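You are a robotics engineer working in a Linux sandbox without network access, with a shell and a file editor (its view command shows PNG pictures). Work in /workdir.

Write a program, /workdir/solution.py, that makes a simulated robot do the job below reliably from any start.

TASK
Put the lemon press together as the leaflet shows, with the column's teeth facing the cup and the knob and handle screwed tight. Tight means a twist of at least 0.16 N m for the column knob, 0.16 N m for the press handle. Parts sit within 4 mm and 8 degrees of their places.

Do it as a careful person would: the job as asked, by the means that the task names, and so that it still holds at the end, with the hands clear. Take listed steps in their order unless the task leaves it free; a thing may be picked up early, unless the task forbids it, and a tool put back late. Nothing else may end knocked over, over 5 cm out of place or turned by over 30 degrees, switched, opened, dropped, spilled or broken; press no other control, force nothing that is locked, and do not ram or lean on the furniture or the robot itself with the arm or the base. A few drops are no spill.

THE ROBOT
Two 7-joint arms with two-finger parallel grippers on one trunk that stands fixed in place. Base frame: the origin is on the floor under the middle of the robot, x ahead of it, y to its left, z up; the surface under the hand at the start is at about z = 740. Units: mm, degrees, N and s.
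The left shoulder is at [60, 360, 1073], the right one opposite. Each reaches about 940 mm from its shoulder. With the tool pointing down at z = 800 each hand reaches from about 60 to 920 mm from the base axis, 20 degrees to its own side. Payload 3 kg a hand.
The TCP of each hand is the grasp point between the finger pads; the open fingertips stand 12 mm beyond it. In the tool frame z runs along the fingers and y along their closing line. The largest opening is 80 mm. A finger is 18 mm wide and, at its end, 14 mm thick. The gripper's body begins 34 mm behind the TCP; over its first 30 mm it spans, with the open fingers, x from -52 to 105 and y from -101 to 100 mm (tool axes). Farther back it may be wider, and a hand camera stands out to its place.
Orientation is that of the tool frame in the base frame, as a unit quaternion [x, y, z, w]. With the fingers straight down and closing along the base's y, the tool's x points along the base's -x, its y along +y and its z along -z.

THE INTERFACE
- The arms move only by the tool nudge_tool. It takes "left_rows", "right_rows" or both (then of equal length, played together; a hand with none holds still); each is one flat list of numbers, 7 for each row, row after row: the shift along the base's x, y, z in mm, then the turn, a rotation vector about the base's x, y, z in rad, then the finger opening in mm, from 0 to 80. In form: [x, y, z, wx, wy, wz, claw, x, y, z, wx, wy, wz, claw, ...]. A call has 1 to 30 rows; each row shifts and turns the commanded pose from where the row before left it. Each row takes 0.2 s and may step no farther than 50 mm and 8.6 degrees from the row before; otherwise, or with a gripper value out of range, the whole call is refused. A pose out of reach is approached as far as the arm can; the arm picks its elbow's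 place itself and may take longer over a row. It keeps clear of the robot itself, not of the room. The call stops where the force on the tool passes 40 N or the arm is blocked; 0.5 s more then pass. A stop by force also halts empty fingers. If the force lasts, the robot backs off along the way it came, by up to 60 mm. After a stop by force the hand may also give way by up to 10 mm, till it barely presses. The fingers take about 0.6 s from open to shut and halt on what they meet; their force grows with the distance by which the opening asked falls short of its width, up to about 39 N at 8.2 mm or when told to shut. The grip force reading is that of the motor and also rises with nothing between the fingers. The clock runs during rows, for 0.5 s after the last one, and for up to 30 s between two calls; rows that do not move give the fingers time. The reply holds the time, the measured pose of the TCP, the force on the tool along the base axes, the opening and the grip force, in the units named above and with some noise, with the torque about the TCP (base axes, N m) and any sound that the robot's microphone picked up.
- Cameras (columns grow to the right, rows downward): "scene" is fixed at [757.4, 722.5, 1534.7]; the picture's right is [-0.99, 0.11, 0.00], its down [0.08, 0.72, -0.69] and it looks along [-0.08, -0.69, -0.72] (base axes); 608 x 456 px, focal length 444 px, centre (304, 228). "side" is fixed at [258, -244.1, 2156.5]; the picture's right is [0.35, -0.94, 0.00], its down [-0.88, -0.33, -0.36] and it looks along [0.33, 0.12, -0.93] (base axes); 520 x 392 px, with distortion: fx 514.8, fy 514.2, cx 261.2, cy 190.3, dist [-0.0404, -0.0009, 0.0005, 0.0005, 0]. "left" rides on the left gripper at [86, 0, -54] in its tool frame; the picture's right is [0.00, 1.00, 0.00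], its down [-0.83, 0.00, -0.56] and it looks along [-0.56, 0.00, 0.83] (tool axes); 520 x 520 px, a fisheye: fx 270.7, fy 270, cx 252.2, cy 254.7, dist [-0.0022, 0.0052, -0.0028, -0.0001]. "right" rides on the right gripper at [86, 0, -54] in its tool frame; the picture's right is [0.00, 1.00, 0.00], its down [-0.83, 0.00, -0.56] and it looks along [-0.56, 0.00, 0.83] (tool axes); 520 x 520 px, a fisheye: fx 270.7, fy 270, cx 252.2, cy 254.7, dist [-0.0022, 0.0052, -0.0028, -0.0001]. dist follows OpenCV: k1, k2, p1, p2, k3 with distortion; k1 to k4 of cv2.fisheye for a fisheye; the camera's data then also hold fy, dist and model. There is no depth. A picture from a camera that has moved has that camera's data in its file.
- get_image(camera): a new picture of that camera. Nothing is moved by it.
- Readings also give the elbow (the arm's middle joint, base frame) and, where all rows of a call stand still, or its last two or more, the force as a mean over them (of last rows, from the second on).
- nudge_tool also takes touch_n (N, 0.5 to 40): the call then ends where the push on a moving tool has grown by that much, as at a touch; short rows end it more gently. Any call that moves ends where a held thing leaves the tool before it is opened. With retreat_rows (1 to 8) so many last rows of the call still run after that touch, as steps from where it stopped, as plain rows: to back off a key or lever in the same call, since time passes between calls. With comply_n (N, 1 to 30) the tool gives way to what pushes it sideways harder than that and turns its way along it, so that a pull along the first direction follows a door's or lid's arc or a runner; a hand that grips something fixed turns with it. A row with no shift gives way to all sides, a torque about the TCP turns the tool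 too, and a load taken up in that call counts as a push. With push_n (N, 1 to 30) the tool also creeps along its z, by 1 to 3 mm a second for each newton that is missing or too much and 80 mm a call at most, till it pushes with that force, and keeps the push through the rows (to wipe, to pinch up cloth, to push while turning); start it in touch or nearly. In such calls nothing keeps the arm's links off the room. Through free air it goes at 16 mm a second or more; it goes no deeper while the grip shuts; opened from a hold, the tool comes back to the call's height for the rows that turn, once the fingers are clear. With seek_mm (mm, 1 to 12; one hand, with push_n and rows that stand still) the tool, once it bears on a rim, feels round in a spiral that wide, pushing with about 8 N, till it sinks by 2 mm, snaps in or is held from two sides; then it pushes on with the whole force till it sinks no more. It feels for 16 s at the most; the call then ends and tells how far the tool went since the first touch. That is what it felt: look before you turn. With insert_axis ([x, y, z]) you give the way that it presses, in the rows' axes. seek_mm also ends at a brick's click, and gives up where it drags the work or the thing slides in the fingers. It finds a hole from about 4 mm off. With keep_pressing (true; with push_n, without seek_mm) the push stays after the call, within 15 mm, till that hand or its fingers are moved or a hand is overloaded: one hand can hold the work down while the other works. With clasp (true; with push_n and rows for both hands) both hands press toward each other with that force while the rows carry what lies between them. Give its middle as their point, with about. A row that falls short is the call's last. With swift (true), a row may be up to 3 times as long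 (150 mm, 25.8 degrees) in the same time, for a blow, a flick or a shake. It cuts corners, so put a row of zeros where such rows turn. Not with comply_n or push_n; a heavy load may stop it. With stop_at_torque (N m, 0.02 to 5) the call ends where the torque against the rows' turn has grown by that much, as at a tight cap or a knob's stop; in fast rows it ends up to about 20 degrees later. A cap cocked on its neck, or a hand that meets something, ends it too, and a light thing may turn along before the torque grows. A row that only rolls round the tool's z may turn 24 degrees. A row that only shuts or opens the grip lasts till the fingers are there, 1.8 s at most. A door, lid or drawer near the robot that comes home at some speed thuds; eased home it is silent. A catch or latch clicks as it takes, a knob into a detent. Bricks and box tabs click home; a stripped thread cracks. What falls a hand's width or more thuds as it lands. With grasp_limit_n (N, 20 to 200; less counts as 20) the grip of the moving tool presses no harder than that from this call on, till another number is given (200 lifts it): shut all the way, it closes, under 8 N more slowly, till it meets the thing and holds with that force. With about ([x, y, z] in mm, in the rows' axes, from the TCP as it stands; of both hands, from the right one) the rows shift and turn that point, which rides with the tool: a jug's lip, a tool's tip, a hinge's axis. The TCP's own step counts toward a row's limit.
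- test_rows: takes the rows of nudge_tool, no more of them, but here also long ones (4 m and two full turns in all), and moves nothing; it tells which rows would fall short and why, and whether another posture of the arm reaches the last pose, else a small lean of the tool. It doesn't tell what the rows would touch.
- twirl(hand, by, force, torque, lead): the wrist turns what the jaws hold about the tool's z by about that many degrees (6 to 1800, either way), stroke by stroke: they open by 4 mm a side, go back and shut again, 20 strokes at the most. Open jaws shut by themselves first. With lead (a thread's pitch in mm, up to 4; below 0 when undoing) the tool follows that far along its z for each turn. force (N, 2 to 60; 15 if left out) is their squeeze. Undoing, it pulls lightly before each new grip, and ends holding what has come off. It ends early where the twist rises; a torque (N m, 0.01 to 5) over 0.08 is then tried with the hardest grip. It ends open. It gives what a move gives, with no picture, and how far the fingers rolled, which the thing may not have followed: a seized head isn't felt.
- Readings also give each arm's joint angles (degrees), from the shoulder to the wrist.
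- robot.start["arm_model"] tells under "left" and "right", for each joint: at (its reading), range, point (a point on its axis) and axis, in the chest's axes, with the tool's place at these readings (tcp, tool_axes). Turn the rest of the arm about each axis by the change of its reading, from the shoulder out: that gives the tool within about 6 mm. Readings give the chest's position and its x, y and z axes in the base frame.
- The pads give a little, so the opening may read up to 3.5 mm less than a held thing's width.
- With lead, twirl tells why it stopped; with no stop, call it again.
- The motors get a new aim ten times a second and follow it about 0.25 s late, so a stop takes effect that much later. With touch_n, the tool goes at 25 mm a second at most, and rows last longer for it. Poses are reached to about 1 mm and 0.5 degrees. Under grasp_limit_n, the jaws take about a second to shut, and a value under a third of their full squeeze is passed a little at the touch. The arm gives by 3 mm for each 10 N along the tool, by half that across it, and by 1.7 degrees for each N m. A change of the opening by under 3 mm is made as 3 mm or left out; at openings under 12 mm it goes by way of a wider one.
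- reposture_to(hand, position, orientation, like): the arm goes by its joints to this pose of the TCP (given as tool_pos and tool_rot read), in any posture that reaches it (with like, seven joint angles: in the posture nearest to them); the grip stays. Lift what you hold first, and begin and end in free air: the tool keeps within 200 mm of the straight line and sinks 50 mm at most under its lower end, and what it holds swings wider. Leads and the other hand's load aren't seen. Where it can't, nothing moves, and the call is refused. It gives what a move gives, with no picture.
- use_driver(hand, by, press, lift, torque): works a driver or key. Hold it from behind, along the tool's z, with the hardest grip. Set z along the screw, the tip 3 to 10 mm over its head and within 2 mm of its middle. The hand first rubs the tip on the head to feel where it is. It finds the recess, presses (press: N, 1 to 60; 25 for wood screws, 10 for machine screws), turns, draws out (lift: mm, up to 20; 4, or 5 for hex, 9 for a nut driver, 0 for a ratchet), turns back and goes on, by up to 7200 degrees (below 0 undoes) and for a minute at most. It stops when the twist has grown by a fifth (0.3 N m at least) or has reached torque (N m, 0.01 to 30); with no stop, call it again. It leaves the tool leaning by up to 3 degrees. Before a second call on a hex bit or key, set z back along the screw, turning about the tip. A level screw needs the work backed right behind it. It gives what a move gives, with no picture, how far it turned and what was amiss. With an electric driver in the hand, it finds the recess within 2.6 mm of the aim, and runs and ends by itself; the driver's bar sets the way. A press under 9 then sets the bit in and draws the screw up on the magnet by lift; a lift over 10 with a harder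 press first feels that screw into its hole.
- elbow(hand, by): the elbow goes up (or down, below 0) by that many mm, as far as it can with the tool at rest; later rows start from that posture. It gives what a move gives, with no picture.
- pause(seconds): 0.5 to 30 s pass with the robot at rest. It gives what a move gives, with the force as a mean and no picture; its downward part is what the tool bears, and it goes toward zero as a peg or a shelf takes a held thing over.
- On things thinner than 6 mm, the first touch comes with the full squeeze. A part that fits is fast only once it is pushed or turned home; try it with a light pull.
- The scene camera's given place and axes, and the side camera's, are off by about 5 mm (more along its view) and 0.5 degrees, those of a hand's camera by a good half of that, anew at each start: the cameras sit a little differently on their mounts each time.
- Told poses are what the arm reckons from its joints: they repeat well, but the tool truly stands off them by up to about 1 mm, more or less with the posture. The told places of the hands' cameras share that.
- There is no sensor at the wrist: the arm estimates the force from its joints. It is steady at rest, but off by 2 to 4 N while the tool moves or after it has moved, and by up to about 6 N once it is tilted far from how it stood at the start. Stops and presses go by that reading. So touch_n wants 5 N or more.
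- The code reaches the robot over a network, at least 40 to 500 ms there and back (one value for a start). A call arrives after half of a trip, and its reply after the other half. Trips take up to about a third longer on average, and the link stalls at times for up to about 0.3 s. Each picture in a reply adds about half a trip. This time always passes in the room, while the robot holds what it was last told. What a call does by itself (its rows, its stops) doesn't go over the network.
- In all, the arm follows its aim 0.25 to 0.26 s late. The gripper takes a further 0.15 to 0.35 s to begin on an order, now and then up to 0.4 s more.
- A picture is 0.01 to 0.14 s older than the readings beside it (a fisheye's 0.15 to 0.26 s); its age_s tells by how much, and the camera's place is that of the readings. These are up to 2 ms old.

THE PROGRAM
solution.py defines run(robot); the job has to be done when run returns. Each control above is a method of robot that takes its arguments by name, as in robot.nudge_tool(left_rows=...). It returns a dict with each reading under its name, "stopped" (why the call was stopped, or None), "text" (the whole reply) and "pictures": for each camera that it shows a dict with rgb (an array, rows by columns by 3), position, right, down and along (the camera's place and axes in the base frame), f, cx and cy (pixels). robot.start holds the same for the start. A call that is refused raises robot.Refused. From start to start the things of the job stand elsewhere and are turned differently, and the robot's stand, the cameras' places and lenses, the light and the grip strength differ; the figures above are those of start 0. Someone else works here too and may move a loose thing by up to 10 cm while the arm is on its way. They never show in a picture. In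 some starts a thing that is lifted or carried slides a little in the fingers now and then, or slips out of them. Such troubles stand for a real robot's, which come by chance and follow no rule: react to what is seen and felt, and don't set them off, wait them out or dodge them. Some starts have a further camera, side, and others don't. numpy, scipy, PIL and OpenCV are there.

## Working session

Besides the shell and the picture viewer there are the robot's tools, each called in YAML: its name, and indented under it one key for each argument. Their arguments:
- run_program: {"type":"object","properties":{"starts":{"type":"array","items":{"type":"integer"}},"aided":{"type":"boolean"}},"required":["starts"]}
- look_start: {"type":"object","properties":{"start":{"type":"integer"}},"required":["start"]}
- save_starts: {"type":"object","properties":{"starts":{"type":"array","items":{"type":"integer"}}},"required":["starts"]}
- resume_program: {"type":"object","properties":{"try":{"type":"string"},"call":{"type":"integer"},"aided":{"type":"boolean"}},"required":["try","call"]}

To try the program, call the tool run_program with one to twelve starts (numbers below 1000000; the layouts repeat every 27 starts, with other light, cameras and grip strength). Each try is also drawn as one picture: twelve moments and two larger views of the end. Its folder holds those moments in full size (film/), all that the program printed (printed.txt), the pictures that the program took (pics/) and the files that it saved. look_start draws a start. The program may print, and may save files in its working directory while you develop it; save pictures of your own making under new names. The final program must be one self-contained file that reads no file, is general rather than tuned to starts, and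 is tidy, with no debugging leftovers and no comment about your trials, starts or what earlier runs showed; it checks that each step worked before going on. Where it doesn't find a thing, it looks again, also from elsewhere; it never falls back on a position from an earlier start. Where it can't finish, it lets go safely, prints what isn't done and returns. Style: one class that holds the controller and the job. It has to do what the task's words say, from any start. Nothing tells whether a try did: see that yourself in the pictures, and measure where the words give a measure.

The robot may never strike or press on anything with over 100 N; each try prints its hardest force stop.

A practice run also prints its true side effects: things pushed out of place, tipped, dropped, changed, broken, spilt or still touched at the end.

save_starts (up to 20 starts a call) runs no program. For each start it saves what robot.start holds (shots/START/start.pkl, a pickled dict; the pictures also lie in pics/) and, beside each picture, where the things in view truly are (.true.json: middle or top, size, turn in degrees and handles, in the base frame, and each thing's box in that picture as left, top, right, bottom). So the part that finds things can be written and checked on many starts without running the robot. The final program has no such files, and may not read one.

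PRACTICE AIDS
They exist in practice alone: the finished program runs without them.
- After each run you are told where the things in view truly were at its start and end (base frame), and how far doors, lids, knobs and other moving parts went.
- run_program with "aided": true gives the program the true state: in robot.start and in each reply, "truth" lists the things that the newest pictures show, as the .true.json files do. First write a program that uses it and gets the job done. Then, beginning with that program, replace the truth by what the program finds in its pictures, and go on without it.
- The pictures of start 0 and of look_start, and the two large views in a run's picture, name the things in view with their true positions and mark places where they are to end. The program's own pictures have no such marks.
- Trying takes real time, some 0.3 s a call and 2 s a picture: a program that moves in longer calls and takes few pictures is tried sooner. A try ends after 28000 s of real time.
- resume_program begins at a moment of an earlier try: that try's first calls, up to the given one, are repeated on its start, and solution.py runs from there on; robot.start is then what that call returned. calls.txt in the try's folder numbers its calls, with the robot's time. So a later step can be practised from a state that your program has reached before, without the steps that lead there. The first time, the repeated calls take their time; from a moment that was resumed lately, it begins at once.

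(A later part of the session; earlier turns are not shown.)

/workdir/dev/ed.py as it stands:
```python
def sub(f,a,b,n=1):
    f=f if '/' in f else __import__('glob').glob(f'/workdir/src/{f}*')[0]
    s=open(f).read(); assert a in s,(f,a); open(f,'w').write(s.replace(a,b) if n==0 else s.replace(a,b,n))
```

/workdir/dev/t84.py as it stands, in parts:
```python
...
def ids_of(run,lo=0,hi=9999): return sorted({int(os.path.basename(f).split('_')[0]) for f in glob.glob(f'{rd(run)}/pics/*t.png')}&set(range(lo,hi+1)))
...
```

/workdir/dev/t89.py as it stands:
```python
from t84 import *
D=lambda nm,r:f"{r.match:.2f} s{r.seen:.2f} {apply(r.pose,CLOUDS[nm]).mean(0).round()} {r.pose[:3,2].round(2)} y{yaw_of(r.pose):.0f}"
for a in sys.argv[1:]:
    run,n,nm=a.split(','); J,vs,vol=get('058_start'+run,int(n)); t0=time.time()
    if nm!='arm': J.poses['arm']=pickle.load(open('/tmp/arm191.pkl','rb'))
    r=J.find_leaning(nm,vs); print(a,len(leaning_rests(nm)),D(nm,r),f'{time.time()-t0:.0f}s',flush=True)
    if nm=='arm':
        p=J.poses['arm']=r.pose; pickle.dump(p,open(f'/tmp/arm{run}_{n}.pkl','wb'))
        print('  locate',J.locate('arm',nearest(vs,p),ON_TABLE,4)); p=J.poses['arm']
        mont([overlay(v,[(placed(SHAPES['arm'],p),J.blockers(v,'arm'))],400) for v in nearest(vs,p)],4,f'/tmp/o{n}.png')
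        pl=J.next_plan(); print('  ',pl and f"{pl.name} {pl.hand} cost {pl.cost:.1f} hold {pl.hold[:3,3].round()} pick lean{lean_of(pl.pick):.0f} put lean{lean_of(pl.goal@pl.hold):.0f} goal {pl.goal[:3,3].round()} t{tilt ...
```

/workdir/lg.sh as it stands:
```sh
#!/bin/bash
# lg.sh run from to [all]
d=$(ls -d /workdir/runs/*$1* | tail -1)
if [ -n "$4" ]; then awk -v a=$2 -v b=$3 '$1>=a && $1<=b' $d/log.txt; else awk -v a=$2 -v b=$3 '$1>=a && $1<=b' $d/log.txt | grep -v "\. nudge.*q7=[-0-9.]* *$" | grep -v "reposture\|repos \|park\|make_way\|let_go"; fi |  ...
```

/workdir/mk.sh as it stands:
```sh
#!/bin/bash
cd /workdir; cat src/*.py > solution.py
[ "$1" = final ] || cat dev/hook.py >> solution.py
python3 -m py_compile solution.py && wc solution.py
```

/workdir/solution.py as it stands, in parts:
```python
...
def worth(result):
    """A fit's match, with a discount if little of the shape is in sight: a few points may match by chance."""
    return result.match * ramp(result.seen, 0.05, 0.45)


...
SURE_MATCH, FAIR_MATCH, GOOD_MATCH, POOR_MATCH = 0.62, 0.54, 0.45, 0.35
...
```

```bash
cd /workdir; W=220 ./lg.sh 060_start191 0 420 | grep -E "carry_out <|!!|STOP|locate_held|search|locate arm" | cut -c1-250 | head -50; W=220 ./lg.sh 059_start193 0 420 | grep -E "carry_out <|!!|STOP|locate_held|search|locate arm" | cut -c1-250 | head -50
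```

```text
 26 380.7 locate arm [v20 v8 v6 v22] [2 0.30 0.01 2] 4 = 0.82 (687.4,193.4,750.0 y71.9 t22.1) ERR(-0.3,-0.5,10.0 y-2) truetilt 23 z732.0
 26 380.7 search arm [arr arr] [v2 v4 v6 v8 v12 v14 v16 v18] = None (687.4,193.4,750.0 y71.9 t22.1) ERR(-0.3,-0.5,10.0 y-2) truetilt 23 z732.0 cpu80
 27 380.7 > carry_out <handle left cost 2.0 goal(755.0,400.0,740.0 y-60.0 t0.0) hold(0.0,0.0,100.0 y-75.0 t0.0)>
 38 426.3 locate_held [v38] = None inhand [ 0.2 0.5 100. ] world(795.9,194.9,797.8 y-80.3 t0.4) ERR(0.3,-0.2,-0.2 y-0) truetilt 0 z798.0
 42 431.5 locate_held [v42] = None inhand [ 0. 0.4 99.9] world(755.4,399.7,773.4 y-59.9 t0.3) ERR(-0.4,-0.2,0.4 y0) truetilt 0 z773.0
 44 435.0 . nudge l (755.6,399.5,840.0 y-135.0 t0.4) g25.3/23 F[0.2, 0.0, -1.8] T[0.17, -0.17, 0.15] q7=-135.5 {'touch_n': 7} STOP row 9 (left hand): TOUCH
 46 436.6 locate_held [v46] = None inhand [-0.8 0.1 99.9] world(755.3,399.5,740.1 y-59.9 t0.4) ERR(-0.4,-0.3,0.0 y0) truetilt 0 z740.0
 57 450.6 > carry_out <arm left cost 15.8 goal(680.0,400.0,740.0 y180.0 t0.0) hold(29.0,-41.0,14.0 y135.0 t24.0)>
 60 459.4 locate arm [v60] [4 0.30 0.30 3] 20 = 0.72 (687.1,194.5,750.0 y71.6 t22.2) ERR(-0.6,0.4,10.0 y-2) truetilt 23 z732.0
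 66 466.8 locate_held [v66] = None inhand [-39.7 -9.3 34.3] world(686.1,194.9,770.8 y70.8 t23.1) ERR(-0.5,-0.8,9.5 y-1) truetilt 23 z753.0
 70 474.3 locate_held [v70] = None inhand [-40.1 -9.6 34. ] world(681.0,399.6,773.6 y-179.6 t0.7) ERR(-0.2,-0.1,1.3 y1) truetilt 1 z771.0
 72 477.9 . nudge l (651.6,443.4,754.6 y-44.5 t24.9) g11.2/23 F[0.7, 1.5, -2.1] T[-0.13, 0.0, 0.07] q7=-107.8 {'touch_n': 7} STOP row 9 (left hand): TOUCH
 74 479.5 locate_held [v74] = None inhand [-40.3 -9.4 34.1] world(680.3,400.1,740.8 y180.0 t0.2) ERR(0.3,0.1,0.7 y1) truetilt 0 z740.0
 85 493.0 locate arm [v81 v83] [1.50 1.50 2 2] 16 = 0.62 (678.3,400.0,740.6 y178.6 t0.7) ERR(-0.7,0.2,-0.3 y-0) truetilt 0 z740.0
 86 493.0 > carry_out <arm left cost 1.5 goal(679.2,109.2,835.5 y-20.5 t0.0) hold(35.5,-90.5,14.6 y-120.0 t0.0)>
 89 497.0 locate arm [v89] [4 0.30 0.30 3] 20 = 0.74 (678.9,399.8,740.3 y178.7 t0.9) ERR(-0.2,-0.1,-0.6 y-0) truetilt 0 z740.0
 94 503.6 locate_held [v94] = None inhand [ 60.5 -75.5 19.2] world(677.7,400.5,757.6 y178.5 t3.2) ERR(0.6,-0.1,0.4 y0) truetilt 3 z756.0
 98 514.1 . nudge l (712.2,-26.2,976.5 y-140.3 t3.3) g0.0/18 F[0.1, 0.6, -1.5] T[0.07, -0.03, 0.1] q7=-96.2 STOP row 7 (left hand): the held thing left the tool; the commanded pose is now the measured one 
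 103 520.1 !! the arm slipped out of the fingers
 131 564.4 locate arm [v129 v127 v123 v117] [2 0.30 0.01 2] 4 = 0.78 (643.7,-110.2,749.0 y-26.5 t19.8) ERR(0.8,-1.0,8.8 y-2) truetilt 20 z733.0
 131 564.4 search arm [arr arr] [v107 v109 v111 v113 v117 v119 v121 v123] = None (643.7,-110.2,749.0 y-26.5 t19.8) ERR(0.8,-1.0,8.8 y-2) truetilt 20 z733.0 cpu91
 131 564.4 search knob [arr arr] [v107 v109 v111 v113 v117 v119 v121 v123] = None (669.9,-129.5,740.1 y-0.0 t0.0) ERR(-0.1,-0.5,0.1 y172) truetilt 0 z740.0 cpu4
 132 564.4 > carry_out <arm right cost 9.2 goal(680.0,-75.0,740.0 y-90.0 t0.0) hold(-35.5,-90.5,14.0 y120.0 t0.0)>
 136 599.6 locate arm [v136] [4 0.30 0.30 3] 20 = 0.73 (643.8,-108.7,749.8 y-26.7 t19.6) ERR(0.6,0.3,9.7 y-2) truetilt 20 z733.0
 141 606.4 locate_held [v141] = None inhand [-62.4 -74.4 16.2] world(642.2,-108.7,768.7 y-25.8 t20.6) ERR(-0.2,0.6,9.3 y-2) truetilt 21 z752.0
 145 612.3 locate_held [v145] = None inhand [-61.4 -75. 21.2] world(679.9,-76.1,768.4 y-90.3 t3.6) ERR(0.7,-0.7,2.2 y1) truetilt 5 z765.0
 147 615.8 . nudge r (588.2,-39.5,754.3 y29.5 t4.9) g10.6/22 F[1.4, -0.7, -3.1] T[0.21, 0.24, 0.15] q7=8.9 {'touch_n': 7} STOP row 9 (right hand): TOUCH
 149 617.4 locate_held [v149] = None inhand [-61.3 -75.5 20.6] world(680.1,-74.8,740.9 y-90.0 t0.6) ERR(0.9,-0.7,0.2 y-0) truetilt 0 z740.0
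 160 630.8 locate arm [v156 v158] [1.50 1.50 2 2] 16 = 0.76 (679.9,-74.9,741.2 y-90.4 t0.8) ERR(0.6,-0.6,-0.3 y1) truetilt 0 z740.0
 161 630.8 > carry_out <arm right cost 1.1 goal(679.6,109.2,835.4 y-20.8 t0.0) hold(35.5,-90.5,14.4 y60.0 t0.0)>
 166 637.8 locate arm [v166] [4 0.30 0.30 3] 20 = 0.75 (679.3,-75.0,741.0 y-90.5 t0.7) ERR(0.1,-0.6,-0.5 y0) truetilt 0 z740.0
 173 646.1 locate_held [v173] = None inhand [-62.1 75.1 16.7] world(680.1,-76.9,760.5 y-91.1 t0.8) ERR(0.2,-0.1,2.2 y-0) truetilt 2 z758.0
 180 654.7 locate_held [v176 v178 v180] = None inhand [-56.5 76.5 27.6] world(674.2,106.7,958.1 y-18.2 t9.5) ERR(0.4,-0.6,2.0 y-0) truetilt 9 z953.0
 199 687.5 locate arm [v189 v191 v193 v195 v197] [1.50 1.50 2 2] 16 = 0.70 (679.6,110.0,836.9 y-20.5 t2.3) ERR(0.3,-0.5,0.3 y-0) truetilt 2 z832.0
 33 358.3 locate arm [v26 v28 v8 v31] [2 0.30 0.01 2] 4 = 0.69 (630.2,90.0,759.1 y-8.6 t46.1) ERR(-0.3,-0.0,20.2 y-10) truetilt 46 z723.0
 33 358.3 search arm [arr arr] [v2 v4 v6 v8 v14 v17 v20 v23] = None (630.2,90.0,759.1 y-8.6 t46.1) ERR(-0.3,-0.0,20.2 y-10) truetilt 46 z723.0 cpu321
 34 358.3 > carry_out <arm right cost 9.0 goal(700.7,23.0,835.6 y-79.8 t0.0) hold(-39.6,-80.6,14.0 y105.0 t24.0)>
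 42 399.8 locate arm [v42] [4 0.30 0.30 3] 20 = 0.63 (630.7,91.3,759.1 y-9.0 t46.3) ERR(-0.2,1.2,20.2 y-10) truetilt 46 z723.0
 47 408.7 locate_held [v47] = None inhand [-60.1 -56.8 40.7] world(627.8,94.4,778.4 y-7.2 t46.2) ERR(1.3,1.0,21.4 y-12) truetilt 46 z741.0
 55 421.2 locate_held [v51 v53 v55] = None inhand [-59.2 -56.3 41. ] world(700.6,23.1,968.9 y-80.3 t0.8) ERR(1.3,-0.3,2.6 y-2) truetilt 1 z966.0
 78 465.2 locate arm [v67 v69 v71 v73 v76] [1.50 1.50 2 2] 16 = 0.68 (700.6,23.4,837.8 y-79.2 t2.1) ERR(-0.1,-0.0,0.6 y-0) truetilt 2 z833.0
```

```bash
cd /workdir/dev; export OMP_NUM_THREADS=1; python3 t89.py 191,309,funnel 191,309,handle 191,309,head > /tmp/a.txt 2>&1 & python3 t89.py 191,337,strainer 191,337,column > /tmp/b.txt 2>&1; wait; cat /tmp/a.txt /tmp/b.txt
```

```text
191,309,funnel 108 0.63 s0.48 [ 720. -378.  768.] [-0.    0.01  1.  ] y-80 197s
191,309,handle 45 0.87 s0.70 [753. 399. 808.] [-0.  0.  1.] y-97 56s
191,309,head 81 0.56 s0.56 [ 715. -217.  756.] [-0.02 -0.02 -1.  ] y14 139s
191,337,strainer 36 0.54 s0.60 [ 743. -373.  761.] [-1.    0.02  0.07] y-158 67s
191,337,column 72 0.36 s0.52 [ 743. -453.  742.] [-0.03 -1.   -0.05] y-147 127s
```

```bash
cd /workdir; python3 - <<'EOF'
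import sys; sys.path.insert(0,'/workdir/dev')
from ed import sub
sub('60','if worth(result) >= FAIR_MATCH]','if worth(result) >= SURE_MATCH]')
sub('60','tip_over','refine_tilt',0)
EOF
awk 'length>120' src/*; ./mk.sh final; grep -n "refine_tilt" solution.py; cp -r src dev/src_1315; cp solution.py dev/final_061.py
```

```text
 1645 10783 88427 solution.py
1139:    def refine_tilt(self, name, result, views):
1145:        return self.refine_tilt(name, best, views) if worth(best) > worth(result) + 0.01 else result
1154:        return max((self.refine_tilt(name, result, views) for result in sorted(results, key=worth)[-6:]), key=worth)
```

run_program:
  starts: [198,199,200,201,202,203,204,205,206,207,208,209]
  aided: false

```text
start 198: the program ran to its end; ended at 1211 s after 704 calls; force stops 0; side effects: none; picture: runs/061_start198/film.png
truly, at the start (base frame, mm): press foot middle [866.0, 55.0, 776.0], turned 108.0 degrees; juice cup middle [635.0, -15.0, 766.0], turned -6.0 degrees; toothed column middle [805.0, 267.0, 847.0], turned -6.0 degrees; ring arm middle [645.0, 204.0, 753.0], turned 74.0 degrees; juice funnel middle [802.0, -331.0, 764.0], turned -146.0 degrees; strainer cone middle [759.0, -133.0, 758.0], turned 69.0 degrees; return spring middle [661.0, 338.0, 758.0], turned 136.0 degrees; press head middle [629.0, -351.0, 763.0], turned -22.0 degrees; column knob middle [653.0, -112.0, 750.0], turned 107.0 degrees; press handle middle [797.0, 193.0, 833.0], turned -96.0 degrees; drying block middle [801.0, 232.0, 764.0], turned -96.0 degrees
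truly, at the end (base frame, mm): press foot middle [659.0, 103.0, 776.0], turned -80.0 degrees; juice cup middle [635.0, 99.0, 778.0], turned 4.0 degrees; toothed column middle [703.0, 111.0, 853.0], turned -81.0 degrees; ring arm middle [655.0, 103.0, 848.0], turned -81.0 degrees; juice funnel middle [636.0, 89.0, 836.0], turned -80.0 degrees; strainer cone middle [632.0, 101.0, 868.0], turned 100.0 degrees; return spring middle [703.0, 110.0, 880.0], turned 129.0 degrees; press head middle [662.0, 95.0, 920.0], turned -82.0 degrees; column knob middle [703.0, 110.0, 952.0], turned 131.0 degrees; press handle middle [707.0, 68.0, 991.0], turned -112.0 degrees
The press is put together.

start 199: the program ran to its end; ended at 1512 s after 869 calls; force stops 0; side effects: none; picture: runs/061_start199/film.png
truly, at the start (base frame, mm): press foot middle [916.0, 148.0, 776.0], turned 109.0 degrees; juice cup middle [678.0, 440.0, 766.0], turned 104.0 degrees; toothed column middle [803.0, 381.0, 847.0], turned -2.0 degrees; ring arm middle [653.0, 226.0, 753.0], turned -172.0 degrees; juice funnel middle [728.0, -156.0, 764.0], turned -3.0 degrees; strainer cone middle [785.0, -28.0, 758.0], turned 1.0 degrees; return spring middle [693.0, -18.0, 758.0], turned -140.0 degrees; press head middle [597.0, -55.0, 763.0], turned -177.0 degrees; column knob middle [698.0, -305.0, 750.0], turned 73.0 degrees; press handle middle [800.0, 306.0, 833.0], turned -92.0 degrees; press leaflet middle [965.0, -170.0, 873.0], turned -91.0 degrees
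truly, at the end (base frame, mm): press foot middle [663.0, 129.0, 776.0], turned -160.0 degrees; juice cup middle [654.0, 153.0, 778.0], turned 81.0 degrees; toothed column middle [678.0, 87.0, 853.0], turned -161.0 degrees; ring arm middle [662.0, 133.0, 848.0], turned -161.0 degrees; juice funnel middle [645.0, 150.0, 837.0], turned -161.0 degrees; strainer cone middle [656.0, 155.0, 868.0], turned -25.0 degrees; return spring middle [679.0, 87.0, 880.0], turned -124.0 degrees; press head middle [656.0, 125.0, 921.0], turned -163.0 degrees; column knob middle [678.0, 87.0, 952.0], turned 98.0 degrees; press handle middle [638.0, 76.0, 991.0], turned -118.0 degrees
Looking again: the cup is not where it was.
Looking again: the strainer slipped out of the fingers.
Looking again: the knob slipped out of the fingers.
The press is put together.

start 200: the program ran to its end; ended at 1268 s after 728 calls; force stops 0; side effects: none; picture: runs/061_start200/film.png
truly, at the start (base frame, mm): press foot middle [774.0, -19.0, 776.0], turned -93.0 degrees; juice cup middle [725.0, 501.0, 766.0], turned 86.0 degrees; toothed column middle [776.0, 352.0, 847.0], turned 20.0 degrees; ring arm middle [637.0, 292.0, 753.0], turned 156.0 degrees; juice funnel middle [667.0, -337.0, 764.0], turned 154.0 degrees; strainer cone middle [903.0, 132.0, 758.0], turned 2.0 degrees; return spring middle [616.0, -52.0, 758.0], turned 63.0 degrees; press head middle [704.0, -179.0, 763.0], turned -159.0 degrees; column knob middle [818.0, -307.0, 750.0], turned 71.0 degrees; press handle middle [801.0, 282.0, 833.0], turned -70.0 degrees; drying block middle [788.0, 319.0, 764.0], turned -70.0 degrees
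truly, at the end (base frame, mm): press foot middle [692.0, 34.0, 776.0], turned -139.0 degrees; juice cup middle [676.0, 53.0, 778.0], turned 52.0 degrees; toothed column middle [721.0, 0.0, 853.0], turned -140.0 degrees; ring arm middle [690.0, 38.0, 848.0], turned -140.0 degrees; juice funnel middle [668.0, 45.0, 837.0], turned -139.0 degrees; strainer cone middle [677.0, 53.0, 868.0], turned 27.0 degrees; return spring middle [722.0, 0.0, 880.0], turned 72.0 degrees; press head middle [687.0, 28.0, 921.0], turned -142.0 degrees; column knob middle [721.0, 0.0, 952.0], turned -130.0 degrees; press handle middle [687.0, -25.0, 991.0], turned -96.0 degrees
The press is put together.

start 201: the program ran to its end; ended at 1446 s after 819 calls; force stops 0; side effects: none; picture: runs/061_start201/film.png
truly, at the start (base frame, mm): press foot middle [701.0, 13.0, 776.0], turned 88.0 degrees; juice cup middle [893.0, 206.0, 766.0], turned 26.0 degrees; toothed column middle [771.0, 294.0, 847.0], turned 7.0 degrees; ring arm middle [637.0, 270.0, 753.0], turned -153.0 degrees; juice funnel middle [660.0, -370.0, 764.0], turned -3.0 degrees; strainer cone middle [791.0, -374.0, 758.0], turned 13.0 degrees; return spring middle [871.0, -9.0, 758.0], turned 169.0 degrees; press head middle [699.0, -216.0, 763.0], turned 78.0 degrees; column knob middle [725.0, -110.0, 750.0], turned 113.0 degrees; press handle middle [780.0, 220.0, 833.0], turned -83.0 degrees; drying block middle [776.0, 260.0, 764.0], turned -83.0 degrees
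truly, at the end (base frame, mm): press foot middle [655.0, 13.0, 776.0], turned 80.0 degrees; juice cup middle [678.0, 9.0, 778.0], turned -164.0 degrees; toothed column middle [611.0, 22.0, 853.0], turned 80.0 degrees; ring arm middle [659.0, 13.0, 848.0], turned 80.0 degrees; juice funnel middle [681.0, 21.0, 836.0], turned 80.0 degrees; strainer cone middle [681.0, 9.0, 867.0], turned 48.0 degrees; return spring middle [612.0, 21.0, 880.0], turned 95.0 degrees; press head middle [655.0, 24.0, 920.0], turned 80.0 degrees; column knob middle [612.0, 22.0, 952.0], turned 133.0 degrees; press handle middle [622.0, 64.0, 991.0], turned -101.0 degrees
Looking again: the head slipped out of the fingers.
The press is put together.

start 202: the program ran to its end; ended at 1491 s after 891 calls; force stops 0; side effects: none; picture: runs/061_start202/film.png
truly, at the start (base frame, mm): press foot middle [704.0, 13.0, 776.0], turned 98.0 degrees; juice cup middle [915.0, 216.0, 766.0], turned 153.0 degrees; toothed column middle [789.0, 272.0, 847.0], turned -8.0 degrees; ring arm middle [649.0, 204.0, 753.0], turned -18.0 degrees; juice funnel middle [657.0, -393.0, 764.0], turned -101.0 degrees; strainer cone middle [783.0, -132.0, 758.0], turned 9.0 degrees; return spring middle [731.0, 373.0, 758.0], turned -38.0 degrees; press head middle [657.0, -215.0, 763.0], turned 176.0 degrees; column knob middle [793.0, -287.0, 750.0], turned -90.0 degrees; press handle middle [778.0, 198.0, 833.0], turned -98.0 degrees; drying block middle [784.0, 237.0, 764.0], turned -98.0 degrees
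truly, at the end (base frame, mm): press foot middle [656.0, 30.0, 776.0], turned -100.0 degrees; juice cup middle [632.0, 35.0, 778.0], turned 133.0 degrees; toothed column middle [700.0, 22.0, 853.0], turned -101.0 degrees; ring arm middle [652.0, 32.0, 848.0], turned -101.0 degrees; juice funnel middle [629.0, 24.0, 837.0], turned -100.0 degrees; strainer cone middle [631.0, 35.0, 868.0], turned 30.0 degrees; return spring middle [700.0, 21.0, 880.0], turned -63.0 degrees; press head middle [656.0, 21.0, 920.0], turned -102.0 degrees; column knob middle [699.0, 22.0, 952.0], turned -70.0 degrees; press handle middle [689.0, -19.0, 991.0], turned -137.0 degrees
Looking again: the foot slipped out of the fingers.
Looking again: the cup slipped out of the fingers.
Looking again: the head is not where it was.
Looking again: the handle slipped out of the fingers.
The press is put together.

start 203: the program ran to its end; ended at 1239 s after 723 calls; force stops 0; side effects: none; picture: runs/061_start203/film.png
truly, at the start (base frame, mm): press foot middle [736.0, 68.0, 776.0], turned -90.0 degrees; juice cup middle [814.0, 487.0, 766.0], turned 170.0 degrees; toothed column middle [859.0, 368.0, 847.0], turned 35.0 degrees; ring arm middle [685.0, 313.0, 753.0], turned -82.0 degrees; juice funnel middle [688.0, -341.0, 764.0], turned -148.0 degrees; strainer cone middle [900.0, 184.0, 758.0], turned -177.0 degrees; return spring middle [755.0, 196.0, 758.0], turned 34.0 degrees; press head middle [693.0, -138.0, 763.0], turned 123.0 degrees; column knob middle [811.0, -267.0, 750.0], turned -94.0 degrees; press handle middle [903.0, 306.0, 833.0], turned -55.0 degrees; press leaflet middle [970.0, -158.0, 873.0], turned -90.0 degrees; drying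 block middle [879.0, 339.0, 764.0], turned -55.0 degrees
truly, at the end (base frame, mm): press foot middle [657.0, 30.0, 776.0], turned -100.0 degrees; juice cup middle [632.0, 34.0, 778.0], turned 131.0 degrees; toothed column middle [701.0, 22.0, 853.0], turned -101.0 degrees; ring arm middle [652.0, 31.0, 848.0], turned -100.0 degrees; juice funnel middle [631.0, 23.0, 837.0], turned -100.0 degrees; strainer cone middle [633.0, 35.0, 868.0], turned -173.0 degrees; return spring middle [701.0, 23.0, 880.0], turned 23.0 degrees; press head middle [656.0, 21.0, 920.0], turned -102.0 degrees; column knob middle [700.0, 22.0, 952.0], turned 15.0 degrees; press handle middle [690.0, -19.0, 991.0], turned -87.0 degrees
The press is put together.

start 204: the program ran to its end; ended at 495 s after 334 calls; force stops 0; side effects: none; picture: runs/061_start204/film.png
truly, at the start (base frame, mm): press foot middle [912.0, 135.0, 776.0], turned 94.0 degrees; juice cup middle [802.0, 472.0, 766.0], turned 58.0 degrees; toothed column middle [805.0, 365.0, 847.0], turned 0.0 degrees; ring arm middle [670.0, 281.0, 753.0], turned 101.0 degrees; juice funnel middle [641.0, -291.0, 764.0], turned 37.0 degrees; strainer cone middle [774.0, -235.0, 758.0], turned 13.0 degrees; return spring middle [652.0, 162.0, 758.0], turned -12.0 degrees; press head middle [716.0, -31.0, 763.0], turned -164.0 degrees; column knob middle [593.0, 116.0, 750.0], turned -21.0 degrees; press handle middle [805.0, 290.0, 833.0], turned -90.0 degrees; press leaflet middle [984.0, -180.0, 873.0], turned -90.0 degrees; drying block middle [805.0, 330.0, 764.0], turned -90.0 degrees
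truly, at the end (base frame, mm): press foot middle [995.0, 104.0, 776.0], turned 100.0 degrees; juice cup middle [706.0, 475.0, 766.0], turned 56.0 degrees; toothed column middle [805.0, 365.0, 847.0], turned 0.0 degrees; ring arm middle [670.0, 281.0, 753.0], turned 101.0 degrees; juice funnel middle [641.0, -291.0, 764.0], turned 37.0 degrees; strainer cone middle [774.0, -235.0, 758.0], turned 13.0 degrees; return spring middle [652.0, 162.0, 758.0], turned -12.0 degrees; press head middle [669.0, -152.0, 763.0], turned -135.0 degrees; column knob middle [593.0, 116.0, 750.0], turned -21.0 degrees; press handle middle [805.0, 290.0, 833.0], turned -90.0 degrees
Looking again: the foot is not where it was.
Stopped: there is no way to fit the cup. Not fitted: cup, column, arm, funnel, strainer, spring, head, knob, handle.

start 205: the program ran to its end; ended at 1385 s after 794 calls; force stops 0; side effects: none; picture: runs/061_start205/film.png
truly, at the start (base frame, mm): press foot middle [733.0, -21.0, 776.0], turned -92.0 degrees; juice cup middle [827.0, 407.0, 766.0], turned 22.0 degrees; toothed column middle [909.0, 234.0, 847.0], turned -29.0 degrees; ring arm middle [710.0, 227.0, 753.0], turned 81.0 degrees; juice funnel middle [663.0, -433.0, 764.0], turned -25.0 degrees; strainer cone middle [796.0, -435.0, 758.0], turned 91.0 degrees; return spring middle [586.0, 338.0, 758.0], turned -70.0 degrees; press head middle [745.0, -246.0, 763.0], turned -17.0 degrees; column knob middle [661.0, -124.0, 750.0], turned -117.0 degrees; press handle middle [872.0, 168.0, 833.0], turned -119.0 degrees; drying block middle [892.0, 204.0, 764.0], turned -119.0 degrees
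truly, at the end (base frame, mm): press foot middle [656.0, 12.0, 776.0], turned -80.0 degrees; juice cup middle [632.0, 8.0, 778.0], turned -86.0 degrees; toothed column middle [700.0, 19.0, 853.0], turned -82.0 degrees; ring arm middle [651.0, 12.0, 849.0], turned -82.0 degrees; juice funnel middle [633.0, -2.0, 837.0], turned -81.0 degrees; strainer cone middle [631.0, 10.0, 868.0], turned 116.0 degrees; return spring middle [700.0, 20.0, 880.0], turned -106.0 degrees; press head middle [658.0, 4.0, 921.0], turned -83.0 degrees; column knob middle [700.0, 19.0, 952.0], turned -17.0 degrees; press handle middle [704.0, -23.0, 991.0], turned -143.0 degrees
Looking again: the cup slipped out of the fingers.
Looking again: the strainer slipped out of the fingers.
The press is put together.

start 206: the program ran to its end; ended at 1739 s after 943 calls; force stops 1, the hardest at 40 N; side effects: none; picture: runs/061_start206/film.png
truly, at the start (base frame, mm): press foot middle [720.0, 50.0, 776.0], turned -88.0 degrees; juice cup middle [646.0, 465.0, 766.0], turned -146.0 degrees; toothed column middle [789.0, 328.0, 847.0], turned -5.0 degrees; ring arm middle [652.0, 227.0, 753.0], turned -159.0 degrees; juice funnel middle [692.0, -388.0, 764.0], turned 70.0 degrees; strainer cone middle [782.0, -140.0, 758.0], turned 73.0 degrees; return spring middle [910.0, 203.0, 758.0], turned 68.0 degrees; press head middle [643.0, -112.0, 763.0], turned -25.0 degrees; column knob middle [683.0, -243.0, 750.0], turned -57.0 degrees; press handle middle [782.0, 253.0, 833.0], turned -95.0 degrees; drying block middle [786.0, 293.0, 764.0], turned -95.0 degrees; press leaflet middle [979.0, -233.0, 873.0], turned -90.0 degrees
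truly, at the end (base frame, mm): press foot middle [707.0, 65.0, 776.0], turned -159.0 degrees; juice cup middle [699.0, 88.0, 778.0], turned 174.0 degrees; toothed column middle [723.0, 23.0, 853.0], turned -161.0 degrees; ring arm middle [707.0, 69.0, 848.0], turned -161.0 degrees; juice funnel middle [690.0, 85.0, 837.0], turned -160.0 degrees; strainer cone middle [701.0, 88.0, 868.0], turned 110.0 degrees; return spring middle [722.0, 22.0, 880.0], turned 61.0 degrees; press head middle [700.0, 61.0, 921.0], turned -162.0 degrees; column knob middle [723.0, 23.0, 952.0], turned -36.0 degrees; press handle middle [683.0, 11.0, 991.0], turned -102.0 degrees
Looking again: the fingers missed the spring.
Looking again: the foot slipped out of the fingers.
Looking again: the strainer slipped out of the fingers.
The press is put together.

start 207: the program ran to its end; ended at 1502 s after 958 calls; force stops 0; side effects: none; picture: runs/061_start207/film.png
truly, at the start (base frame, mm): press foot middle [757.0, 133.0, 776.0], turned -62.0 degrees; juice cup middle [801.0, 505.0, 766.0], turned 54.0 degrees; toothed column middle [813.0, 366.0, 847.0], turned 0.0 degrees; ring arm middle [673.0, 356.0, 753.0], turned 96.0 degrees; juice funnel middle [642.0, -288.0, 764.0], turned 84.0 degrees; strainer cone middle [810.0, -73.0, 758.0], turned -22.0 degrees; return spring middle [920.0, 312.0, 758.0], turned 54.0 degrees; press head middle [671.0, -69.0, 763.0], turned 43.0 degrees; column knob middle [789.0, -358.0, 750.0], turned 92.0 degrees; press handle middle [813.0, 291.0, 833.0], turned -90.0 degrees; press leaflet middle [984.0, -180.0, 873.0], turned -90.0 degrees
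truly, at the end (base frame, mm): press foot middle [656.0, 112.0, 776.0], turned -180.0 degrees; juice cup middle [656.0, 137.0, 778.0], turned 54.0 degrees; toothed column middle [656.0, 67.0, 853.0], turned 178.0 degrees; ring arm middle [657.0, 116.0, 849.0], turned 178.0 degrees; juice funnel middle [647.0, 138.0, 837.0], turned 178.0 degrees; strainer cone middle [658.0, 138.0, 868.0], turned 1.0 degrees; return spring middle [656.0, 68.0, 880.0], turned -15.0 degrees; press head middle [648.0, 111.0, 921.0], turned 177.0 degrees; column knob middle [656.0, 68.0, 952.0], turned 121.0 degrees; press handle middle [614.0, 71.0, 991.0], turned -123.0 degrees
Looking again: the fingers missed the foot.
The press is put together.

start 208: the program ran to its end; ended at 1308 s after 751 calls; force stops 0; side effects: none; picture: runs/061_start208/film.png
truly, at the start (base frame, mm): press foot middle [706.0, 72.0, 776.0], turned 68.0 degrees; juice cup middle [717.0, 510.0, 766.0], turned 21.0 degrees; toothed column middle [775.0, 330.0, 847.0], turned -8.0 degrees; ring arm middle [635.0, 280.0, 753.0], turned -160.0 degrees; juice funnel middle [763.0, -333.0, 764.0], turned 7.0 degrees; strainer cone middle [894.0, 125.0, 758.0], turned 31.0 degrees; return spring middle [904.0, 280.0, 758.0], turned -49.0 degrees; press head middle [786.0, -112.0, 763.0], turned 86.0 degrees; column knob middle [609.0, -60.0, 750.0], turned 116.0 degrees; press handle middle [764.0, 255.0, 833.0], turned -98.0 degrees; drying block middle [770.0, 295.0, 764.0], turned -98.0 degrees; press leaflet middle [984.0, -180.0, 873.0], turned -90.0 degrees
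truly, at the end (base frame, mm): press foot middle [699.0, 89.0, 776.0], turned 180.0 degrees; juice cup middle [700.0, 114.0, 778.0], turned -116.0 degrees; toothed column middle [699.0, 45.0, 853.0], turned 179.0 degrees; ring arm middle [700.0, 93.0, 848.0], turned 179.0 degrees; juice funnel middle [689.0, 114.0, 836.0], turned 179.0 degrees; strainer cone middle [701.0, 115.0, 867.0], turned 0.0 degrees; return spring middle [698.0, 45.0, 880.0], turned -18.0 degrees; press head middle [690.0, 88.0, 920.0], turned 178.0 degrees; column knob middle [699.0, 45.0, 952.0], turned 100.0 degrees; press handle middle [657.0, 48.0, 991.0], turned -121.0 degrees
Looking again: the cup is not where it was.
The press is put together.

start 209: the program ran to its end; ended at 1174 s after 711 calls; force stops 0; side effects: none; picture: runs/061_start209/film.png
truly, at the start (base frame, mm): press foot middle [727.0, 48.0, 776.0], turned -91.0 degrees; juice cup middle [624.0, 420.0, 766.0], turned 75.0 degrees; toothed column middle [879.0, 243.0, 847.0], turned 7.0 degrees; ring arm middle [651.0, 212.0, 753.0], turned -34.0 degrees; juice funnel middle [704.0, -297.0, 764.0], turned 165.0 degrees; strainer cone middle [791.0, -170.0, 758.0], turned -99.0 degrees; return spring middle [781.0, 160.0, 758.0], turned 6.0 degrees; press head middle [679.0, -133.0, 763.0], turned -6.0 degrees; column knob middle [578.0, -94.0, 750.0], turned 86.0 degrees; press handle middle [888.0, 169.0, 833.0], turned -83.0 degrees
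truly, at the end (base frame, mm): press foot middle [678.0, 30.0, 776.0], turned -100.0 degrees; juice cup middle [654.0, 35.0, 778.0], turned 34.0 degrees; toothed column middle [722.0, 22.0, 853.0], turned -101.0 degrees; ring arm middle [674.0, 32.0, 848.0], turned -101.0 degrees; juice funnel middle [652.0, 26.0, 836.0], turned -100.0 degrees; strainer cone middle [653.0, 37.0, 867.0], turned -95.0 degrees; return spring middle [722.0, 21.0, 880.0], turned -21.0 degrees; press head middle [678.0, 21.0, 920.0], turned -101.0 degrees; column knob middle [722.0, 22.0, 952.0], turned 104.0 degrees; press handle middle [711.0, -18.0, 991.0], turned -117.0 degrees
The press is put together.
```

View /workdir/runs/061_start204/film.png

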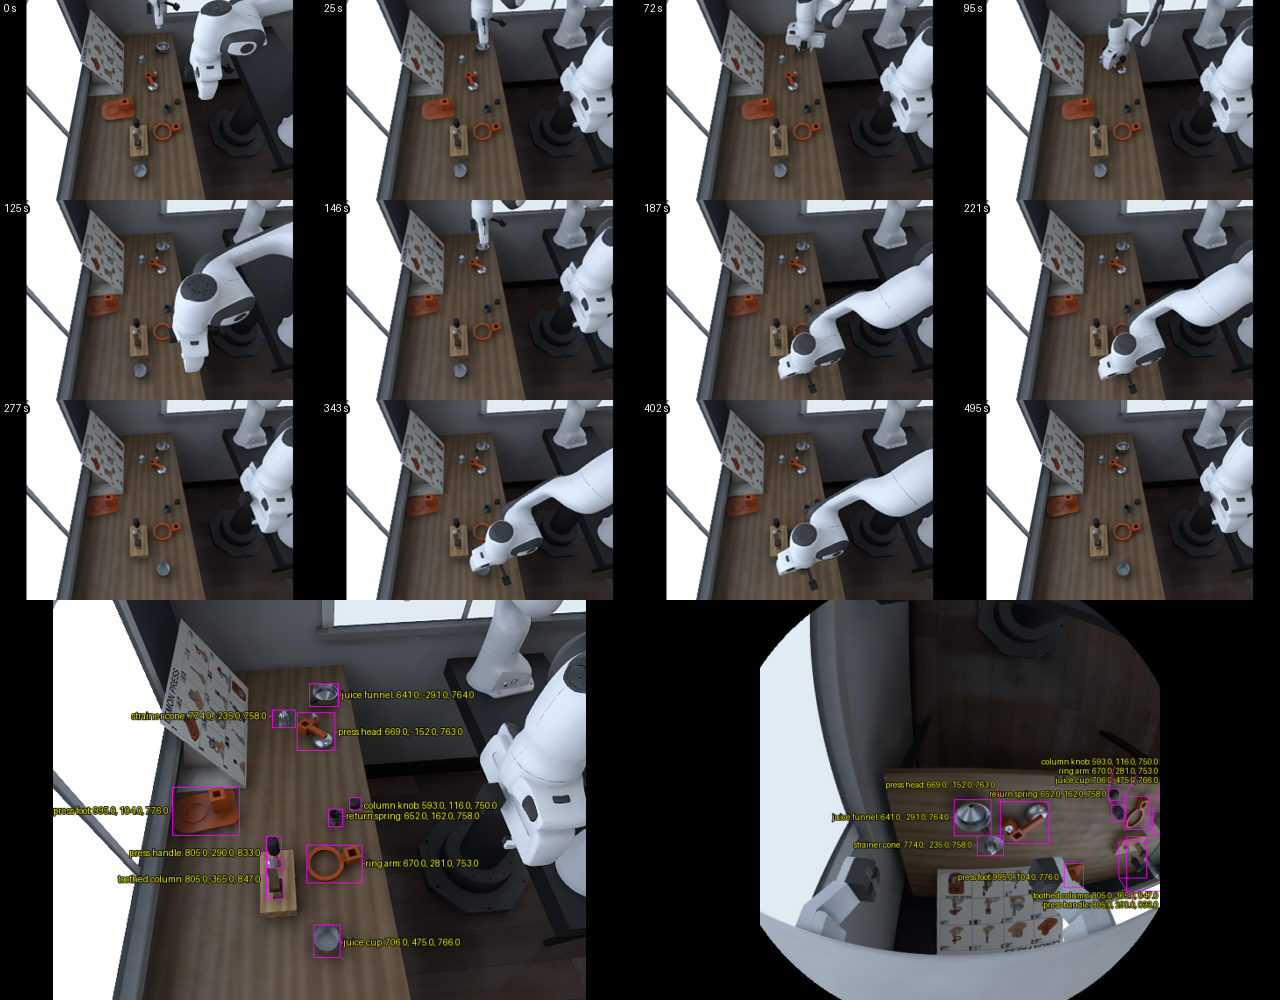

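```bash
cd /workdir/dev; export OMP_NUM_THREADS=1; for s in 204 206 207; do awk '{print $1,$2,$4}' ../runs/061_start$s/calls.txt | awk '$3!="nudge_tool"&&$3!="get_image"{printf "%s:%s:%s ",$1,$2,substr($3,1,4)}' | cut -c1-900; echo; python3 -c "
from t84 import *
print(ids_of('061_start$s',0,400))"; done
```

```text
2:3.7:repo 12:16.1:repo 22:36.5:repo 23:66.5:test 46:94.9:paus 57:109.5:repo 58:110.2:test 62:120.3:repo 72:133.8:repo 86:155.5:repo 87:163.2:test 103:185.4:paus 114:199.2:repo 115:202.4:test 131:222.9:paus 142:236.8:repo 143:239.8:test 159:260.5:paus 170:274.2:repo 171:277.0:test 187:297.8:paus 198:311.8:repo 199:314.7:test 215:335.2:paus 226:349.3:repo 227:351.9:test 243:372.3:paus 254:386.2:repo 255:389.0:test 270:408.5:paus 281:422.2:repo 282:425.0:test 296:443.6:paus 307:457.5:repo 308:460.2:test 322:478.8:paus 333:492.8:repo 334:495.4:test 

[0, 4, 7, 9, 12, 17, 19, 21, 24, 36, 37, 48, 53, 58, 65, 67, 73, 78, 81, 83, 85, 91, 95, 98, 102, 109, 110, 116, 121, 125, 132, 134, 140, 141, 149, 152, 157, 163, 165, 171, 172, 180, 183, 188, 194, 196, 202, 203, 210, 214, 218, 224, 226, 232, 233, 241, 244, 248, 254, 257, 262, 263, 271, 274, 278, 284, 287, 292, 293, 299, 303, 307, 313, 315, 321, 322, 327, 330, 334, 341, 343, 348, 349, 354, 358, 362, 368, 370]
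2:3.3:repo 12:18.5:repo 22:40.2:repo 23:70.5:test 40:99.7:paus 51:115.6:repo 52:120.3:test 64:145.8:repo 74:161.3:repo 84:181.3:repo 85:186.6:test 96:205.1:paus 104:219.0:repo 114:234.7:repo 124:255.7:repo 125:262.0:test 143:291.1:paus 155:308.8:repo 156:309.9:test 177:343.1:paus 193:367.8:repo 194:368.6:test 216:406.0:paus 233:432.3:repo 234:433.2:test 256:470.8:paus 272:494.6:repo 273:495.4:test 296:533.8:paus 314:566.5:repo 315:568.0:test 337:604.1:paus 354:634.7:repo 355:636.6:test 379:675.9:paus 396:702.8:repo 397:721.9:test 416:752.4:paus 427:767.9:repo 428:768.9:test 454:810.1:paus 470:836.1:repo 471:838.0:test 482:854.1:paus 488:863.4:repo 498:878.9:repo 514:909.9:repo 515:925.3:test 537:960.6:paus 553:986.6:repo 554:988.7:test 577:1027.4:paus 593:1051.5:repo 594:1063.6:test 798:1454.5:repo 799:1466.8:test 943:1738.9:repo 

[0, 5, 7, 10, 12, 17, 19, 22, 24, 32, 33, 41, 47, 52, 59, 62, 69, 70, 83, 86, 88, 90, 95, 97, 99, 102, 109, 110, 120, 130, 132, 135, 137, 141, 144, 146, 148, 157, 158, 165, 169, 173, 180, 183, 188, 189, 197, 200, 203, 206, 215, 218, 220, 222, 224, 230, 231, 236, 239, 242, 245, 259, 261, 263, 265, 267, 273, 274, 281, 284, 286, 288, 300, 302, 304, 307, 309, 315, 316, 322, 328, 330, 333, 343, 345, 349, 351, 353, 361, 362, 367, 371, 373, 376, 386, 388, 391, 393, 395]
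2:3.1:repo 12:18.2:repo 22:38.1:repo 23:68.1:test 39:90.4:paus 50:102.9:repo 51:105.1:test 68:130.0:paus 80:144.2:repo 81:148.3:test 96:172.3:paus 107:185.4:repo 108:186.0:test 121:207.0:repo 131:220.0:repo 146:241.7:repo 147:247.4:test 163:272.4:paus 174:287.5:repo 175:288.4:test 199:322.1:paus 215:343.0:repo 216:343.6:test 239:376.6:paus 256:400.5:repo 257:401.1:test 296:457.6:repo 297:458.3:test 325:495.2:paus 343:522.8:repo 344:524.4:test 375:563.7:paus 392:590.5:repo 393:591.8:test 415:622.7:paus 432:646.2:repo 433:661.5:test 463:698.7:paus 481:723.3:repo 482:739.2:test 505:768.3:paus 516:781.1:repo 517:781.7:test 538:807.4:paus 554:829.6:repo 555:831.3:test 581:864.1:paus 598:888.0:repo 599:900.4:test 628:935.5:paus 808:1244.1:repo 809:1255.8:test 958:1502.1:repo 

[0, 5, 7, 10, 12, 17, 19, 22, 24, 31, 32, 40, 45, 50, 57, 59, 66, 67, 75, 80, 84, 92, 95, 101, 102, 108, 113, 117, 124, 126, 132, 133, 147, 149, 151, 153, 160, 163, 166, 170, 176, 177, 183, 188, 192, 199, 201, 207, 209, 218, 222, 224, 227, 236, 239, 241, 243, 245, 250, 251, 259, 262, 264, 266, 280, 282, 285, 287, 289, 294, 295, 303, 306, 308, 310, 323, 325, 327, 329, 331, 341, 342, 349, 356, 358, 361, 370, 372, 377, 379, 381, 394, 395]
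```

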